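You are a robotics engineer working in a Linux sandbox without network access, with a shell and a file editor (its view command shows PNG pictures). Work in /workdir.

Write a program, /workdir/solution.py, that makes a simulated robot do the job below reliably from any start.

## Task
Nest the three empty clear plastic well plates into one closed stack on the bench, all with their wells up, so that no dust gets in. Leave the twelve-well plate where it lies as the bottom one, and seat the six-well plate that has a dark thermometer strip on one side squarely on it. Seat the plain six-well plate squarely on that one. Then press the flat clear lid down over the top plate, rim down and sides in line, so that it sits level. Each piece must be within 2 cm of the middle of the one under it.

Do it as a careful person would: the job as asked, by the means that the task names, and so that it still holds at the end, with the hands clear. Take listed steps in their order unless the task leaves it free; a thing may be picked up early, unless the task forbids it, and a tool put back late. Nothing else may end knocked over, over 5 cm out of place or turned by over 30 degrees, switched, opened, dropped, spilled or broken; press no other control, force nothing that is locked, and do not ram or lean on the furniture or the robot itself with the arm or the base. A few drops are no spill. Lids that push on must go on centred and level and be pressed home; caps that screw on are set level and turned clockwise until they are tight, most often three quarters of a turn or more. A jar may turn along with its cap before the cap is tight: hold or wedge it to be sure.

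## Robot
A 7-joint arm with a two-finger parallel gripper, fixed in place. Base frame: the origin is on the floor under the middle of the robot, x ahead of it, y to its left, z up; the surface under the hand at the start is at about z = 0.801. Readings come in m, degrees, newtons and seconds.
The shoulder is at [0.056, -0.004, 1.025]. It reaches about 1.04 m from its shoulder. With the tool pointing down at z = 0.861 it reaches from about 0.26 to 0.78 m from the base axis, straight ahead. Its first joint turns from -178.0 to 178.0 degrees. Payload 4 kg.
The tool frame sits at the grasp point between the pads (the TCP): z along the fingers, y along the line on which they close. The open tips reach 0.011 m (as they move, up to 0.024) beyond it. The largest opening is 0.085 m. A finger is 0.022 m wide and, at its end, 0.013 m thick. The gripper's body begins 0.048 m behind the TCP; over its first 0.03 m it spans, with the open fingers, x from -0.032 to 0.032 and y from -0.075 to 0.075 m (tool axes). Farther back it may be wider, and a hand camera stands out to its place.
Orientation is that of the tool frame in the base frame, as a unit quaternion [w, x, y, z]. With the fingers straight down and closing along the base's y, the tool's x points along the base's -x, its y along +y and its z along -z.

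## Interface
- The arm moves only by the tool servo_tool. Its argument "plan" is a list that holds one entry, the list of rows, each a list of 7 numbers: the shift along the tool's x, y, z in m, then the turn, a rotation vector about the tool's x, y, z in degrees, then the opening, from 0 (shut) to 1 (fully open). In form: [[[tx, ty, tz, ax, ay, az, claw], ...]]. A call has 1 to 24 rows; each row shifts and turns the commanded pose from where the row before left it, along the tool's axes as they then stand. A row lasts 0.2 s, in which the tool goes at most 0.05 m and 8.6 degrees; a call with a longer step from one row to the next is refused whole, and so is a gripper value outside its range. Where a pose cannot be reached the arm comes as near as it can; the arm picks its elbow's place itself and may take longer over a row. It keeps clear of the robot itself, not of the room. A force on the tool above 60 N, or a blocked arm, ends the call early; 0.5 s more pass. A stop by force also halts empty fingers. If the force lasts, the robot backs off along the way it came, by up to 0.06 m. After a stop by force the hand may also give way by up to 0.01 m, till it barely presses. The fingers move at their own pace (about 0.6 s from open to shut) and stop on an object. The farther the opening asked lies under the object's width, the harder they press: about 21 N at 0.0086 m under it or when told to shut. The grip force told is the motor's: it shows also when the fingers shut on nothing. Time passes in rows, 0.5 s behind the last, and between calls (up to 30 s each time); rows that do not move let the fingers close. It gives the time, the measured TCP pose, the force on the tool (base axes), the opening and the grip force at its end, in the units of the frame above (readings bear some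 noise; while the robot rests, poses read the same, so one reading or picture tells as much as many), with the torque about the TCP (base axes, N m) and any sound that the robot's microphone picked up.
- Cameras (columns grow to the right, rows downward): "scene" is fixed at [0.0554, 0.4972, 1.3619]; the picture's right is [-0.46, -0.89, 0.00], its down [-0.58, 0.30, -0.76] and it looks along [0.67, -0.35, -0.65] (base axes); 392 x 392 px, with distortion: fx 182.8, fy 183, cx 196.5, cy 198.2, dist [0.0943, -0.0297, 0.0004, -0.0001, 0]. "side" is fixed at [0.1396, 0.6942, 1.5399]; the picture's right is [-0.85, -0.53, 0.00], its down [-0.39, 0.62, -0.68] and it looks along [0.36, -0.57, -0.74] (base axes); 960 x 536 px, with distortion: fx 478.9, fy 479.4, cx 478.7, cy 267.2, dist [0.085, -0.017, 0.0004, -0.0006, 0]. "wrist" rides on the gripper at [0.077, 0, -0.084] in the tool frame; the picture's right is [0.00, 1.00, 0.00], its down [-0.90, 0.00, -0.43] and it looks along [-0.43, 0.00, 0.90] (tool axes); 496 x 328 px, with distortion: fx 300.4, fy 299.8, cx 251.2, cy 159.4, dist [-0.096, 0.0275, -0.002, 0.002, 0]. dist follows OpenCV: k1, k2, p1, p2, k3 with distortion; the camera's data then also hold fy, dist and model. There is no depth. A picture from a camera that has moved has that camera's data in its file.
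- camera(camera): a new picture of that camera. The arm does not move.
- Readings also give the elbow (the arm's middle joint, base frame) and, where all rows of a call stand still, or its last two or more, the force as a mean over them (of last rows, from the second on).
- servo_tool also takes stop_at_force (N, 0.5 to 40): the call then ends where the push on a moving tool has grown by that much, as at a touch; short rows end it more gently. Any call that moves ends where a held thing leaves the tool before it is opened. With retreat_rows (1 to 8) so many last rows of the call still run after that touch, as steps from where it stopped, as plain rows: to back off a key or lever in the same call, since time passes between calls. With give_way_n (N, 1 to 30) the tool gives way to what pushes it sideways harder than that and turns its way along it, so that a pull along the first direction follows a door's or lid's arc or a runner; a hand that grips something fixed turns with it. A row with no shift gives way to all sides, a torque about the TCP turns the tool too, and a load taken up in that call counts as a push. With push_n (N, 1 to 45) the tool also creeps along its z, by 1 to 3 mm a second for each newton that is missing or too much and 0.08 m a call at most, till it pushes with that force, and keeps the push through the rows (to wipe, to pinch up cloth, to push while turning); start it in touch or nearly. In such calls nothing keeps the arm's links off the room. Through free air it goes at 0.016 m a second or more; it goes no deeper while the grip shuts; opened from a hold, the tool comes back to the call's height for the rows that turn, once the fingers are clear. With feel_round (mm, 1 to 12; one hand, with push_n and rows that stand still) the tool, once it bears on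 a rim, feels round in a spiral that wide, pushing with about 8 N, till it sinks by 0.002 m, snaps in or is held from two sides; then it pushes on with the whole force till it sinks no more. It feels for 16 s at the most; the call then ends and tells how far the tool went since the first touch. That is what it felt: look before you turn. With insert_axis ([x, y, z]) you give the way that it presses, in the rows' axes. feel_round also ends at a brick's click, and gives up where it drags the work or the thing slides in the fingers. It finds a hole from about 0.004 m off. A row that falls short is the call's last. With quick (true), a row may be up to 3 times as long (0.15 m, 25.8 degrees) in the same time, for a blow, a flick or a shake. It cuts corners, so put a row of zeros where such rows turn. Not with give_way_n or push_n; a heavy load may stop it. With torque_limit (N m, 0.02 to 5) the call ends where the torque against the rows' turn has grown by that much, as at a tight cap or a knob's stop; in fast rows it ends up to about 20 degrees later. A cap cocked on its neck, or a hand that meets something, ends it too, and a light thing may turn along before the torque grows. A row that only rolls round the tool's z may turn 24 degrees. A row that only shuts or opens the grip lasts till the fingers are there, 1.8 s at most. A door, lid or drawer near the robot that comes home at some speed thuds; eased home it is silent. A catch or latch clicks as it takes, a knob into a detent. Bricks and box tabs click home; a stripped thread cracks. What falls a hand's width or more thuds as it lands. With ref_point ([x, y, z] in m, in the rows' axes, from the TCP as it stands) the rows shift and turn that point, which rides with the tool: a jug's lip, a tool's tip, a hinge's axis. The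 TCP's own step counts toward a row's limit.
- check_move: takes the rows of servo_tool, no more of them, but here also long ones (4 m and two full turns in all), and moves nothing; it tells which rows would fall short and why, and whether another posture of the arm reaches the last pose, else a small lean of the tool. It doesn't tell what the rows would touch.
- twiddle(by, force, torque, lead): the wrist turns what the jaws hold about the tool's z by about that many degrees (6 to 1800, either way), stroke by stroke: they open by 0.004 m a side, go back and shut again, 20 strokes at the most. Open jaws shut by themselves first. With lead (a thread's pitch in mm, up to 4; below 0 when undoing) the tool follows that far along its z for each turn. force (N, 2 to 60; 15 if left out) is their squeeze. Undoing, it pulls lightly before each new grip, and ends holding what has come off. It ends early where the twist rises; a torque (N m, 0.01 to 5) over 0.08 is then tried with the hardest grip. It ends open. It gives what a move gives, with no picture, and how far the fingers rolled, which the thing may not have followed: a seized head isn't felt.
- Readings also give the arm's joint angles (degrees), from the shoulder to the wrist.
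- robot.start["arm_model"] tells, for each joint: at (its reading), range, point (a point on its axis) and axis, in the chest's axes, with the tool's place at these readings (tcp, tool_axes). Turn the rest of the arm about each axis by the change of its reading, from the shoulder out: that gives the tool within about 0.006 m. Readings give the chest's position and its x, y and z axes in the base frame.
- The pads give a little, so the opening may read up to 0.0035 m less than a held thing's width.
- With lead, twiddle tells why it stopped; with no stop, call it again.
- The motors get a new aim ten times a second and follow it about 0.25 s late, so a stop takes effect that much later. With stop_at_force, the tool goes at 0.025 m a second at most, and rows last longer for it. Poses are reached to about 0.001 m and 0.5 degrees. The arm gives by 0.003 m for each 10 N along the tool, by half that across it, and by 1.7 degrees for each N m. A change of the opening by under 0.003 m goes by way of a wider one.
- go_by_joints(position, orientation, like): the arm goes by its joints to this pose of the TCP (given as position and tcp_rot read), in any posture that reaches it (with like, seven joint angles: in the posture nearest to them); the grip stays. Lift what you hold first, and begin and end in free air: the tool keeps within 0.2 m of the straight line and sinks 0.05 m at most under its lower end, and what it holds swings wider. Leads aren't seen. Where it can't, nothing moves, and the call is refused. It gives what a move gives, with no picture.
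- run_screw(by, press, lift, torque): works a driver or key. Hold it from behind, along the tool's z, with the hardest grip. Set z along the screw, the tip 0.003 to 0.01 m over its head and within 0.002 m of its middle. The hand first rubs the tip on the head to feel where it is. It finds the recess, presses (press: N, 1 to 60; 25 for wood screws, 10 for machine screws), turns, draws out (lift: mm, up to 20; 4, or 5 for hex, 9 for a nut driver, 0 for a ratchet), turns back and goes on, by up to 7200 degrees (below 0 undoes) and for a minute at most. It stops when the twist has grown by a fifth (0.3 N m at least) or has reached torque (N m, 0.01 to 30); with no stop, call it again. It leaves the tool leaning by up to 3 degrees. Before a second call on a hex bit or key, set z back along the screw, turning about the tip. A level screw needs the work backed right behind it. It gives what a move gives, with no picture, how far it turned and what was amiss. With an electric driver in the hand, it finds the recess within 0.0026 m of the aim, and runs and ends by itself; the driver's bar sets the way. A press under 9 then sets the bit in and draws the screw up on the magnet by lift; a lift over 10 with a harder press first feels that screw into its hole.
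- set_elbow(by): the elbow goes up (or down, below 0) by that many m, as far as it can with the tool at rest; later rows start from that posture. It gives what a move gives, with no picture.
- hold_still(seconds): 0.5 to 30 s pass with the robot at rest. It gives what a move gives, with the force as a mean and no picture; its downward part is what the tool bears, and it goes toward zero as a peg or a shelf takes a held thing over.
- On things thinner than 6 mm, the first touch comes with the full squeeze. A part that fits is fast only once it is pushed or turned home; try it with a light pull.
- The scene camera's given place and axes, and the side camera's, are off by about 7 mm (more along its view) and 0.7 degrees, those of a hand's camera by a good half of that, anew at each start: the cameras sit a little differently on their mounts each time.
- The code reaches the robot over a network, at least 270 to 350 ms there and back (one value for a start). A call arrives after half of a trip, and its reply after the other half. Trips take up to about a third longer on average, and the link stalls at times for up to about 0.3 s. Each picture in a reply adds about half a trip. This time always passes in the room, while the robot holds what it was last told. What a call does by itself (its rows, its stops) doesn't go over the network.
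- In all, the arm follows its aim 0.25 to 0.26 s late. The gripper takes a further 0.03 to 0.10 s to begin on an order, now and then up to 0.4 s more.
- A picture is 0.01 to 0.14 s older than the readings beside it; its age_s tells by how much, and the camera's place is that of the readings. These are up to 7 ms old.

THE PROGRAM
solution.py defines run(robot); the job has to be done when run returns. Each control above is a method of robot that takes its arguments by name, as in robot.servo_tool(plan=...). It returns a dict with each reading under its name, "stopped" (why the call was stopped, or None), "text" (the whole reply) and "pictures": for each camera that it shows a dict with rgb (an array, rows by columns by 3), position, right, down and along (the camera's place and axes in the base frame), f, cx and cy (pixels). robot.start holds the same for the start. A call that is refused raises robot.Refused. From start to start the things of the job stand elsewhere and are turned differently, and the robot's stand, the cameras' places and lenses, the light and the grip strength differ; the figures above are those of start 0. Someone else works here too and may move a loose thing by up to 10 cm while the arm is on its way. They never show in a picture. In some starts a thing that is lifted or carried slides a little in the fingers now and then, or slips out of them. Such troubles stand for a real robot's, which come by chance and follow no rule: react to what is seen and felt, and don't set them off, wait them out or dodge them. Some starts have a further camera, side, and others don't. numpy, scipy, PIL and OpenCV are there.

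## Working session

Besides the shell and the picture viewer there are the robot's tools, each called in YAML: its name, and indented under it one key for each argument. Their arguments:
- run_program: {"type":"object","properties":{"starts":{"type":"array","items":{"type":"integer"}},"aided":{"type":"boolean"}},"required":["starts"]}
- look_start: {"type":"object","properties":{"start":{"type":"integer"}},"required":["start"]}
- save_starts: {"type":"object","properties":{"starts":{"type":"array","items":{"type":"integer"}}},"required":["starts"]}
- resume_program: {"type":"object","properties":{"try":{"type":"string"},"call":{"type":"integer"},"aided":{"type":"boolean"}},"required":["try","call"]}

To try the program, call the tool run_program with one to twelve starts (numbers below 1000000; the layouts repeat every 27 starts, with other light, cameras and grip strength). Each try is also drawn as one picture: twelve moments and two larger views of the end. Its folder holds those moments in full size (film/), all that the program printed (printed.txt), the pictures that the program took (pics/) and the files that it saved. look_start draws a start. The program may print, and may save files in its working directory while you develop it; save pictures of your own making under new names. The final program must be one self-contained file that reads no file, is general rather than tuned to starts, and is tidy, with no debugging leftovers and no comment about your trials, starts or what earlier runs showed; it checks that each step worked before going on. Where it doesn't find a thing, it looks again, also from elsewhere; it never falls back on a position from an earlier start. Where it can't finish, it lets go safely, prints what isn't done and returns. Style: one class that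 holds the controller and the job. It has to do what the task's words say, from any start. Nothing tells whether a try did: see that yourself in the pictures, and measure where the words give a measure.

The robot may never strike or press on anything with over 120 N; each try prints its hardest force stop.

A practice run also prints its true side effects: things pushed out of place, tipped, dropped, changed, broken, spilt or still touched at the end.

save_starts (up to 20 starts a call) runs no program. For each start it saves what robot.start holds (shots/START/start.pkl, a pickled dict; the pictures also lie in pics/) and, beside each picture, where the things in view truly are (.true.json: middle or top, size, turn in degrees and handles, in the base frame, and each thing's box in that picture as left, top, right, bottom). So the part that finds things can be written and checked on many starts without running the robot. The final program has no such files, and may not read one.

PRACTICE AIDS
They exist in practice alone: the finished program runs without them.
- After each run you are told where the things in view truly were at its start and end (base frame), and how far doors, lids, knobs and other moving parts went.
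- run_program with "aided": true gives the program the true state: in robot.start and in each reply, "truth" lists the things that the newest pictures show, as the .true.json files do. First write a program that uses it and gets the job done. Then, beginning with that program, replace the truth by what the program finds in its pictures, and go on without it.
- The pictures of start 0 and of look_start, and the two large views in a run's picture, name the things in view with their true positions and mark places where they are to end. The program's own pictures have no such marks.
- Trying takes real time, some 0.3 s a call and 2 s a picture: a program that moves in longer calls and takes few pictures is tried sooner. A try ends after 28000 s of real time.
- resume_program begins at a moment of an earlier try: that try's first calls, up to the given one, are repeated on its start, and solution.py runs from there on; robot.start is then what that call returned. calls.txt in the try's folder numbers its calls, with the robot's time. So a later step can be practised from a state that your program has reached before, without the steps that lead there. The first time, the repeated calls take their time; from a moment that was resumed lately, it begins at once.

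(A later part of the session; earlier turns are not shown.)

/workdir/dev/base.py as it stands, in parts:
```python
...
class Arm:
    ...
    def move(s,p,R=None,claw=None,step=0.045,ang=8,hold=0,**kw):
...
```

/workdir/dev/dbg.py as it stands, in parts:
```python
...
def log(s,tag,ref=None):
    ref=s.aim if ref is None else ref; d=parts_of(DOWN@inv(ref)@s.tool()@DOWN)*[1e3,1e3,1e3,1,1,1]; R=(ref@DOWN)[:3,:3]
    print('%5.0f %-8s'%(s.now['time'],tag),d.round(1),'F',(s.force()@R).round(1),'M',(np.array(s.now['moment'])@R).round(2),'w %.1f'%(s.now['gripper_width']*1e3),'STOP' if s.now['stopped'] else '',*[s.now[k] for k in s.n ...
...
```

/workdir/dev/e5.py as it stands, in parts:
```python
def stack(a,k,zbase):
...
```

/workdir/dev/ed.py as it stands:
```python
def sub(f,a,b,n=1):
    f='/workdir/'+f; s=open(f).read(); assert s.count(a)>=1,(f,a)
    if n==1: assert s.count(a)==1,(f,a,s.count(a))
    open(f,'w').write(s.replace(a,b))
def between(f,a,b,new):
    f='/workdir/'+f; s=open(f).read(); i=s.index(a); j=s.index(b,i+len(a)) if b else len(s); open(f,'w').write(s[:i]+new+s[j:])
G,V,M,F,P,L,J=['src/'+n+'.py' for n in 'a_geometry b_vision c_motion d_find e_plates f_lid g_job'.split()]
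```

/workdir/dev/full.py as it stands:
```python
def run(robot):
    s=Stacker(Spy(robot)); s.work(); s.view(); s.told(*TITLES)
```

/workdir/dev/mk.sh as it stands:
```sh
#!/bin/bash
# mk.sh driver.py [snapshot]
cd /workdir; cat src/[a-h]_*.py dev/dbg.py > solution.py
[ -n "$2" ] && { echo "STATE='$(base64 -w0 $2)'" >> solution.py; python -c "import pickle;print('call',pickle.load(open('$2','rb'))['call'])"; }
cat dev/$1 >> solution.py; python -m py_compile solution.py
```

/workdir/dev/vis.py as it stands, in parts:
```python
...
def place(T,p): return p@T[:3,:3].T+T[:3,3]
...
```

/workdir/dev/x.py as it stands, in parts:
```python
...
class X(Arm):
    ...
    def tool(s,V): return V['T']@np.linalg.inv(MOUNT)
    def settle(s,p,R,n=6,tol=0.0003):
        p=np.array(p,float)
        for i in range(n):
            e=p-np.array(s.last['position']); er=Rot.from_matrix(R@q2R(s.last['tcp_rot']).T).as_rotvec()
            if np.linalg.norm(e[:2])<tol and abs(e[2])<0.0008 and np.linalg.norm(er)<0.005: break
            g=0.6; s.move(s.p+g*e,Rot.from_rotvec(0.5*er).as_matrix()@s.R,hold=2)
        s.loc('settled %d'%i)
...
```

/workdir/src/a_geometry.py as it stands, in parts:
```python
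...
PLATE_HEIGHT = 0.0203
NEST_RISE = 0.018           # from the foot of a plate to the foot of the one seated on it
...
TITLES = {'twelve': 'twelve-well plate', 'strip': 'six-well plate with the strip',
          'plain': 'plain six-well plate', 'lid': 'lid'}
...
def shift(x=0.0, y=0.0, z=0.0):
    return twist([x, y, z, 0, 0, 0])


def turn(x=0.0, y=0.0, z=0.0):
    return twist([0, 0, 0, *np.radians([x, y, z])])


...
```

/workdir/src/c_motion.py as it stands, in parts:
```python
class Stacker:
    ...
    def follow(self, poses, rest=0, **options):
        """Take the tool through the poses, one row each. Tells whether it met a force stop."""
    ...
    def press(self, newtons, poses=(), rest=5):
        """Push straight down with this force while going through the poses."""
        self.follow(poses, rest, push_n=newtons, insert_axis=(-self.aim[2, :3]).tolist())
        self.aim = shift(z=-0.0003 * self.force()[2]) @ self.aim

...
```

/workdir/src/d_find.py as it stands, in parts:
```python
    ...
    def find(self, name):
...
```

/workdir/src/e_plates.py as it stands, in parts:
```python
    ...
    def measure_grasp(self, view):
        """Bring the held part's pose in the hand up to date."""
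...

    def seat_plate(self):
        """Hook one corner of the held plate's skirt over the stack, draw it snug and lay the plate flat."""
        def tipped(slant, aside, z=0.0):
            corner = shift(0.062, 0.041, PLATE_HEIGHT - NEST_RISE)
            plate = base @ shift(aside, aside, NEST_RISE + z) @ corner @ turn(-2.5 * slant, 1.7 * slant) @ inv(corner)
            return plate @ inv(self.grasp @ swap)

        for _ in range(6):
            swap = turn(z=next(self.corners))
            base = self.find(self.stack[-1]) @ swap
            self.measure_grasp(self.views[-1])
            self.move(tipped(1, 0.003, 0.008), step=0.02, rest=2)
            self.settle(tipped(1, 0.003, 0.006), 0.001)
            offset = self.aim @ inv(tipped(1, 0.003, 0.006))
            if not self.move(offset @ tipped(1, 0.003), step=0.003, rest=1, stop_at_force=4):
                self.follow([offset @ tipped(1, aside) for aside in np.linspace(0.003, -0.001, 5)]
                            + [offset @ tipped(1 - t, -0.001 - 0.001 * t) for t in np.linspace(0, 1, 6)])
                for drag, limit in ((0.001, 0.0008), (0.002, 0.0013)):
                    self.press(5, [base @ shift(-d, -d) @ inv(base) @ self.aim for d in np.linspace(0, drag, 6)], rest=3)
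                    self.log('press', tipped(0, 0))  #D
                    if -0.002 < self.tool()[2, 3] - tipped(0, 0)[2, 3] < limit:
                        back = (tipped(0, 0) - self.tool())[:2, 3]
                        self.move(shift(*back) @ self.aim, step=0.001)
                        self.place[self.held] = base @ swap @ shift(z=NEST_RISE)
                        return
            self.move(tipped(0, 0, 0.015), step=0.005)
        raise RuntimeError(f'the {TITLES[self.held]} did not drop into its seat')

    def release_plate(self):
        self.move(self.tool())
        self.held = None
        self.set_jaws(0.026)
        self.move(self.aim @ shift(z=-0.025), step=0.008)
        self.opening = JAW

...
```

run_program:
  starts: [4,6]
  aided: true

```text
start 4: the program ran to its end; ended at 570 s after 365 calls; force stops 0; side effects: none; picture: runs/035_start4/film.png
truly, at the start (base frame, m): six-well plate with thermometer strip middle [0.464, 0.432, 0.81], turned 118.0 degrees; twelve-well plate middle [0.484, 0.058, 0.81], turned 131.0 degrees; six-well plate middle [0.671, 0.089, 0.81], turned -127.0 degrees; well plate lid middle [0.677, -0.161, 0.805], turned 5.0 degrees
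truly, at the end (base frame, m): six-well plate with thermometer strip middle [0.466, 0.432, 0.81], turned 118.0 degrees; twelve-well plate middle [0.488, 0.043, 0.81], turned 130.0 degrees; six-well plate middle [0.671, 0.089, 0.81], turned -127.0 degrees; well plate lid middle [0.677, -0.161, 0.805], turned 5.0 degrees; print head lever middle [0.5, 0.56, 0.994], turned to -0.0 degrees (shut 0.0, open 85.0); apply button middle [0.542, 0.275, 0.834], slid to -0.0 (shut 0.0, open 0.004); printer cover middle [0.644, 0.45, 1.012], turned to -0.0 degrees (shut 0.0, open 165.0); print head middle [0.561, 0.608, 0.961], slid to -0.0 (shut 0.0, open 0.01); liner rewind knob middle [0.674, 0.493, 0.916], turned to 0.0 degrees (shut 0.0, open 360.0); feed button middle [0.569, 0.249, 0.834], slid to -0.0 (shut 0.0, open 0.004); pinch roller lever middle [0.526, 0.659, 0.886], turned to 0.0 degrees (shut 0.0, open 50.0); wing screw middle [0.493, 0.662, 0.84], turned to 0.0 degrees (shut 0.0, open 180.0); ribbon take-up knob middle [0.573, 0.59, 1.053], turned to 0.0 degrees (shut 0.0, open 360.0); ribbon supply knob middle [0.64, 0.526, 1.054], turned to 0.0 degrees (shut 0.0, open 360.0); reset button middle [0.595, 0.222, 0.834], slid to -0.0 (shut 0.0, open 0.004); applicator pad middle [0.533, 0.688, 0.964], slid to 0.0 (shut 0.0, open 0.09)
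truly, parts that move: apply button slides from 0 (shut) to 4 (open) mm: -0 at the start, -0 to -0 on the way, -0 at the end; print head lever turns from 0 (shut) to 85 (open) degrees: -0 at the start, -0 to -0 on the way, -0 at the end; feed button slides from 0 (shut) to 4 (open) mm: -0 at the start, -0 to -0 on the way, -0 at the end; reset button slides from 0 (shut) to 4 (open) mm: -0 at the start, -0 to -0 on the way, -0 at the end; printer cover turns from 0 (shut) to 165 (open) degrees: -0 at the start, -0 to -0 on the way, -0 at the end; labeller power switch turns from 0 (shut) to 60 (open) degrees: 60 at the start, 60 to 60 on the way, 60 at the end; ribbon take-up knob turns from 0 (shut) to 360 (open) degrees: 0 at the start, 0 to 0 on the way, 0 at the end; print head slides from 0 (shut) to 10 (open) mm: -0 at the start, -0 to -0 on the way, -0 at the end
2  1.   0.5  0.2 -0.1 -0.1] F [-0.1  0.6 -1.4] M [-0.01 -0.01  0.01] w 11.9 
  472 flat     [ 3.9  5.6  0.5  0.2 -0.3 -0.1] F [ 0.2  0.1 -1.1] M [ 0.01 -0.01 -0.  ] w 11.9 
  474 press C  [ 3.3  5.1 -0.1 -0.1  0.  -0.1] F [0.  0.4 3.8] M [ 0.16  0.18 -0.01] w 11.9 
   inspect twelve 0.54 [487.7  43.3 800.  130.7] t0
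   grasp 0.76 [  0.44   0.33 -30.23   0.08   2.61  -0.1 ]
  483 down     [ 0.7 -0.4  1.1 -0.1 -0.2 -0. ] F [-0.1 -0.3 -1. ] M [-0.    0.03  0.03] w 11.9 
  485 flat     [-4.2 -5.1  2.2  0.  -0.1  0. ] F [-0.6  0.   1.3] M [ 0.01 -0.05 -0.02] w 11.9 
  487 press A  [-4.  -4.7  2.2  0.  -0.1  0. ] F [ 0.1 -0.5  4.3] M [ 0.02  0.05 -0.03] w 11.9 
   inspect twelve 0.53 [488.8  43.4 800.  130.4] t0
   grasp 0.76 [  0.42   0.33 -30.26   0.06   2.65  -0.1 ]
  504 down     [-0.6 -0.4 -0.1  0.   0.1 -0.2] F [ 0.3 -0.1 -0.8] M [-0.    0.03 -0.  ] w 11.9 
  506 flat     [ 2.9  4.   1.3 -0.1 -0.2 -0.1] F [ 1.  -1.8  3.6] M [-0.01 -0.19 -0.01] w 11.9 
  508 press B  [ 2.8  4.   1.  -0.  -0.4 -0.1] F [ 0.1 -0.1  4.1] M [-0.06 -0.29 -0.01] w 11.9 
   inspect twelve 0.50 [488.3  43.6 800.  130.4] t0
   grasp 0.76 [  0.45   0.32 -30.26   0.03   2.3   -0.08]
  518 down     [ 1.   0.2 -0.  -0.   0.1 -0.1] F [-0.1 -0.1  0.3] M [ 0.07 -0.05 -0.  ] w 11.9 
  519 flat     [-5.  -4.8  0.4 -0.1  0.2  0. ] F [-0.7  0.4  0.2] M [-0.01 -0.    0.  ] w 11.9 
  521 press C  [-5.  -4.8  0.4 -0.1  0.2  0. ] F [0.5 0.3 4.6] M [ 0.06 -0.15  0.05] w 11.9 
   inspect twelve 0.55 [489.4  43.1 800.  130.3] t0
   grasp 0.75 [  0.54   0.36 -30.28   0.25   2.12  -0.11]
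   inspect twelve 0.54 [489.2  43.1 800.  130.3] t0
   grasp 0.74 [  0.56   0.33 -30.22   0.09   2.11  -0.09]
  538 down     [-0.   1.   0.1  0.1 -0.2  0. ] F [ 0.3 -0.8 -0.5] M [-0.    0.03  0.02] w 11.9 
  540 flat     [-3.9 -2.4  0.5  0.1 -0.  -0.1] F [ 0.3  0.9 -1. ] M [-0.03  0.03 -0.03] w 11.9 
  542 press B  [-4.4 -3.2  0.2 -0.   0.2 -0.1] F [0.5 0.8 4.3] M [ 0.03 -0.01 -0.  ] w 11.9 
   inspect twelve 0.55 [489.   42.3 800.  130.2] t0
   grasp 0.76 [  0.52   0.33 -30.28   0.09   2.19  -0.09]
  550 down     [0.3 0.2 0.7 0.3 0.1 0. ] F [ 0.6 -0.2 -0.6] M [0.03 0.   0.01] w 11.9 
  552 flat     [ 5.   5.2  1.5  0.3 -0.1  0.1] F [ 0.5  0.1 -0.6] M [-0.01  0.01  0.  ] w 11.9 
  554 press C  [ 4.5  4.3 -0.2  0.1  0.  -0. ] F [0.5 0.5 3.6] M [-0.    0.11 -0.06] w 11.9 
A -0.0 0.0 0.0 1.3 0.2 0.2 0.2 0.2 0.1 0.1 2.0 9
B 0.0 0.0 0.1 0.0 9 -0.1 9 0.1 0.0 -0.0 1.1 0.0
C -0.0 -0.0 0.0 0.1 0.1 -0.1 1.8 0.3 -0.0 0.0 0.2 -0.0

start 6: the program ran to its end; ended at 691 s after 438 calls; force stops 0; side effects: plate was pushed out of place; picture: runs/035_start6/film.png
truly, at the start (base frame, m): six-well plate with thermometer strip middle [0.563, 0.458, 0.81], turned -119.0 degrees; twelve-well plate middle [0.57, 0.123, 0.81], turned 133.0 degrees; six-well plate middle [0.722, 0.164, 0.81], turned -115.0 degrees; well plate lid middle [0.745, -0.083, 0.805], turned -37.0 degrees; labeller power switch middle [0.692, 0.267, 0.839], turned to 60.0 degrees (shut 0.0, open 60.0); reset button middle [0.666, 0.293, 0.834], slid to -0.0 (shut 0.0, open 0.004); feed button middle [0.639, 0.32, 0.834], slid to -0.0 (shut 0.0, open 0.004); apply button middle [0.613, 0.346, 0.834], slid to -0.0 (shut 0.0, open 0.004)
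truly, at the end (base frame, m): six-well plate with thermometer strip middle [0.541, 0.434, 0.81], turned -120.0 degrees; twelve-well plate middle [0.513, 0.143, 0.81], turned 133.0 degrees; six-well plate middle [0.722, 0.164, 0.81], turned -115.0 degrees; well plate lid middle [0.745, -0.083, 0.805], turned -37.0 degrees; apply button middle [0.613, 0.346, 0.834], slid to -0.0 (shut 0.0, open 0.004); feed button middle [0.639, 0.32, 0.834], slid to -0.0 (shut 0.0, open 0.004); reset button middle [0.666, 0.293, 0.834], slid to -0.0 (shut 0.0, open 0.004); print head lever middle [0.571, 0.631, 0.994], turned to -0.0 degrees (shut 0.0, open 85.0); printer cover middle [0.714, 0.521, 1.012], turned to -0.0 degrees (shut 0.0, open 165.0); labeller power switch middle [0.692, 0.267, 0.839], turned to 60.0 degrees (shut 0.0, open 60.0); liner rewind knob middle [0.745, 0.563, 0.916], turned to 0.0 degrees (shut 0.0, open 360.0); print head middle [0.632, 0.678, 0.961], slid to -0.0 (shut 0.0, open 0.01); ribbon supply knob middle [0.711, 0.597, 1.054], turned to 0.0 degrees (shut 0.0, open 360.0); ribbon take-up knob middle [0.644, 0.661, 1.053], turned to 0.0 degrees (shut 0.0, open 360.0); pinch roller lever middle [0.597, 0.73, 0.886], turned to 0.0 degrees (shut 0.0, open 50.0); label reel middle [0.8, 0.529, 1.012], turned -45.0 degrees
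truly, parts that move: labeller power switch turns from 0 (shut) to 60 (open) degrees: 60 at the start, 60 to 60 on the way, 60 at the end; reset button slides from 0 (shut) to 4 (open) mm: -0 at the start, -0 to -0 on the way, -0 at the end; feed button slides from 0 (shut) to 4 (open) mm: -0 at the start, -0 to -0 on the way, -0 at the end; apply button slides from 0 (shut) to 4 (open) mm: -0 at the start, -0 to -0 on the way, -0 at the end; print head lever turns from 0 (shut) to 85 (open) degrees: -0 at the start, -0 to -0 on the way, -0 at the end; printer cover turns from 0 (shut) to 165 (open) degrees: -0 at the start, -0 to -0 on the way, -0 at the end; liner rewind knob turns from 0 (shut) to 360 (open) degrees: 0 at the start, 0 to 0 on the way, 0 at the end; ribbon supply knob turns from 0 (shut) to 360 (open) degrees: 0 at the start, 0 to 0 on the way, 0 at the end
 800.  133.1] t0
   grasp 0.76 [ -0.49   0.15 -30.64   0.59  -2.97  -0.07]
  596 down     [-0.6 -0.5  0.6 -0.1  0.3  0.1] F [-0.1  0.  -0.1] M [-0.03 -0.01 -0.01] w 11.7 
  598 flat     [-4.5 -5.6  0.   0.3  0.1 -0.2] F [ 0.4 -0.6  0.3] M [ 0.02 -0.07 -0.03] w 11.7 
  600 press A  [-4.6 -5.6 -0.3  0.1 -0.2 -0.2] F [-0.4  0.8  4. ] M [ 0.11 -0.24  0.01] w 11.7 
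   inspect twelve 0.54 [518.6 142.  800.  132.9] t0
   grasp 0.74 [ -0.48   0.14 -30.62   0.57  -3.03  -0.08]
  610 down     [-0.8  0.3 -0.  -0.1  0.2 -0.2] F [-0.1  0.5 -1.6] M [ 0.04 -0.01 -0.01] w 11.7 
  611 flat     [ 4.1  4.2  0.8  0.1  0.  -0.4] F [-0.7 -0.1  1.5] M [ 0.02 -0.11  0.01] w 11.7 
  613 press B  [ 4.1  4.2  0.5  0.3 -0.1 -0.4] F [-0.8 -0.4  4.2] M [ 0.21 -0.2  -0.01] w 11.7 
   inspect twelve 0.62 [517.8 142.6 800.  132.8] t0
   grasp 0.77 [ -0.45   0.11 -30.64   0.48  -3.11  -0.1 ]
  623 down     [-0.1  0.2 -0.  -0.1 -0.1  0.1] F [0.2 0.2 1.3] M [ 0.06 -0.13 -0.01] w 11.7 
  625 flat     [-4.9 -4.1  0.3 -0.3  0.1  0.1] F [-0.6  0.1  1.4] M [ 0.09 -0.09  0.01] w 11.7 
  627 press C  [-4.6 -4.2 -0.1 -0.1 -0.1  0.1] F [-1.   0.4  4.1] M [ 0.2  -0.18  0.05] w 11.7 
   inspect twelve 0.56 [515.9 143.4 800.  133.1] t0
   grasp 0.76 [ -0.43   0.16 -30.63   0.68  -3.27  -0.06]
  641 down     [-0.5 -0.8 -0.1  0.1 -0.1 -0.1] F [-0.3 -0.4 -0.4] M [ 0.01 -0.01  0.  ] w 11.7 
  643 flat     [ 5.3  4.8  1.1  0.1  0.1 -0.1] F [-0.5  0.3  0.5] M [ 0.   -0.04 -0.  ] w 11.7 
  645 press A  [ 5.2  4.5  0.6  0.2 -0.1 -0.1] F [-0.4  0.8  4.1] M [ 0.13 -0.24  0.03] w 11.7 
   inspect twelve 0.57 [514.5 143.5 800.  133.1] t0
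   grasp 0.76 [ -0.42   0.15 -30.62   0.61  -3.3   -0.06]
  655 down     [ 0.5  0.7  0.5 -0.1 -0.   0.2] F [-0.1  0.2  0.4] M [0.07 0.02 0.02] w 11.7 
  656 flat     [-3.4 -3.8  0.2  0.1 -0.   0.2] F [ 1.1  0.5 -0.2] M [ 0.05 -0.02 -0.01] w 11.7 
  658 press B  [-3.5 -4.  -0.1  0.1 -0.1  0.2] F [-0.1  0.8  4.2] M [ 0.13 -0.25  0.04] w 11.7 
   inspect twelve 0.60 [513.6 142.8 800.  133.2] t0
   grasp 0.77 [ -0.41   0.17 -30.66   0.67  -3.34  -0.04]
  670 down     [-0.4  0.8 -0.1  0.  -0.1 -0.2] F [ 1.  -0.1 -0.7] M [ 0.04 -0.02 -0.03] w 11.7 
  671 flat     [ 4.2  5.2  0.6  0.2 -0.2  0.2] F [-0.2  0.4  0.5] M [ 0.06 -0.01  0.02] w 11.7 
  673 press C  [ 4.2  5.   0.5  0.3 -0.1  0.2] F [-0.1  0.5  3.8] M [ 0.1  -0.14  0.05] w 11.7 
A 0.1 0.0 0.2 0.1 0.2 0.3 -0.0 0.1 9 -0.1 0.0 0.2
B -0.0 0.1 0.2 0.0 0.3 0.2 0.2 0.0 0.3 0.1 0.2 0.2
C 0.3 -0.1 0.2 0.1 0.1 -0.0 0.3 0.3 0.2 0.2 0.2 0.2
```

```bash
cd /workdir; cat > /tmp/e.py <<'E'
exec(open('dev/ed.py').read())
between(P,"    def seat_plate","    def release_plate",'''    def seat_plate(self):
        """Hook one corner of the held plate's skirt over the stack and lay the plate down, first its long side
        and then all of it. A brisk pull keeps the hook snug meanwhile."""
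        def tipped(roll, pitch, x, y, z=0.0):
            corner = shift(0.062, 0.041, PLATE_HEIGHT - NEST_RISE)
            plate = base @ shift(x, y, NEST_RISE + z) @ corner @ turn(-roll, pitch) @ inv(corner)
            return plate @ inv(self.grasp @ swap)

        hooked = (3, 1.7, 0.003, 0.003)
        laying = ((3, 1.7, 0.0012, 0.0012), (3, 1.7, -0.0005, -0.0005), (3, 0, -0.004, -0.001), (0, 0, -0.0045, -0.0045))
        for _ in range(6):
            swap = turn(z=next(self.corners))
            base = self.find(self.stack[-1]) @ swap
            self.measure_grasp(self.views[-1])
            self.move(tipped(*hooked, 0.008), step=0.02, rest=2)
            self.settle(tipped(*hooked, 0.006), 0.001)
            offset, seated = self.aim @ inv(tipped(*hooked, 0.006)), tipped(0, 0, 0, 0)
            if not self.move(offset @ tipped(*hooked), step=0.003, rest=1, stop_at_force=4):
                self.follow([offset @ tipped(*stage) for stage in laying], rest=1)
                self.press(5, rest=6)
                self.log('press', seated)  #D
                if -0.002 < self.tool()[2, 3] - seated[2, 3] < 0.001:
                    self.move(shift(*(seated - self.tool())[:2, 3]) @ self.aim, step=0.002)
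                    self.place[self.held] = base @ swap @ shift(z=NEST_RISE)
                    return
            self.move(shift(z=0.015) @ seated, step=0.005)
        raise RuntimeError(f'the {TITLES[self.held]} did not drop into its seat')

''')
E
python /tmp/e.py; dev/mk.sh full.py
```

```text
(no output)
```

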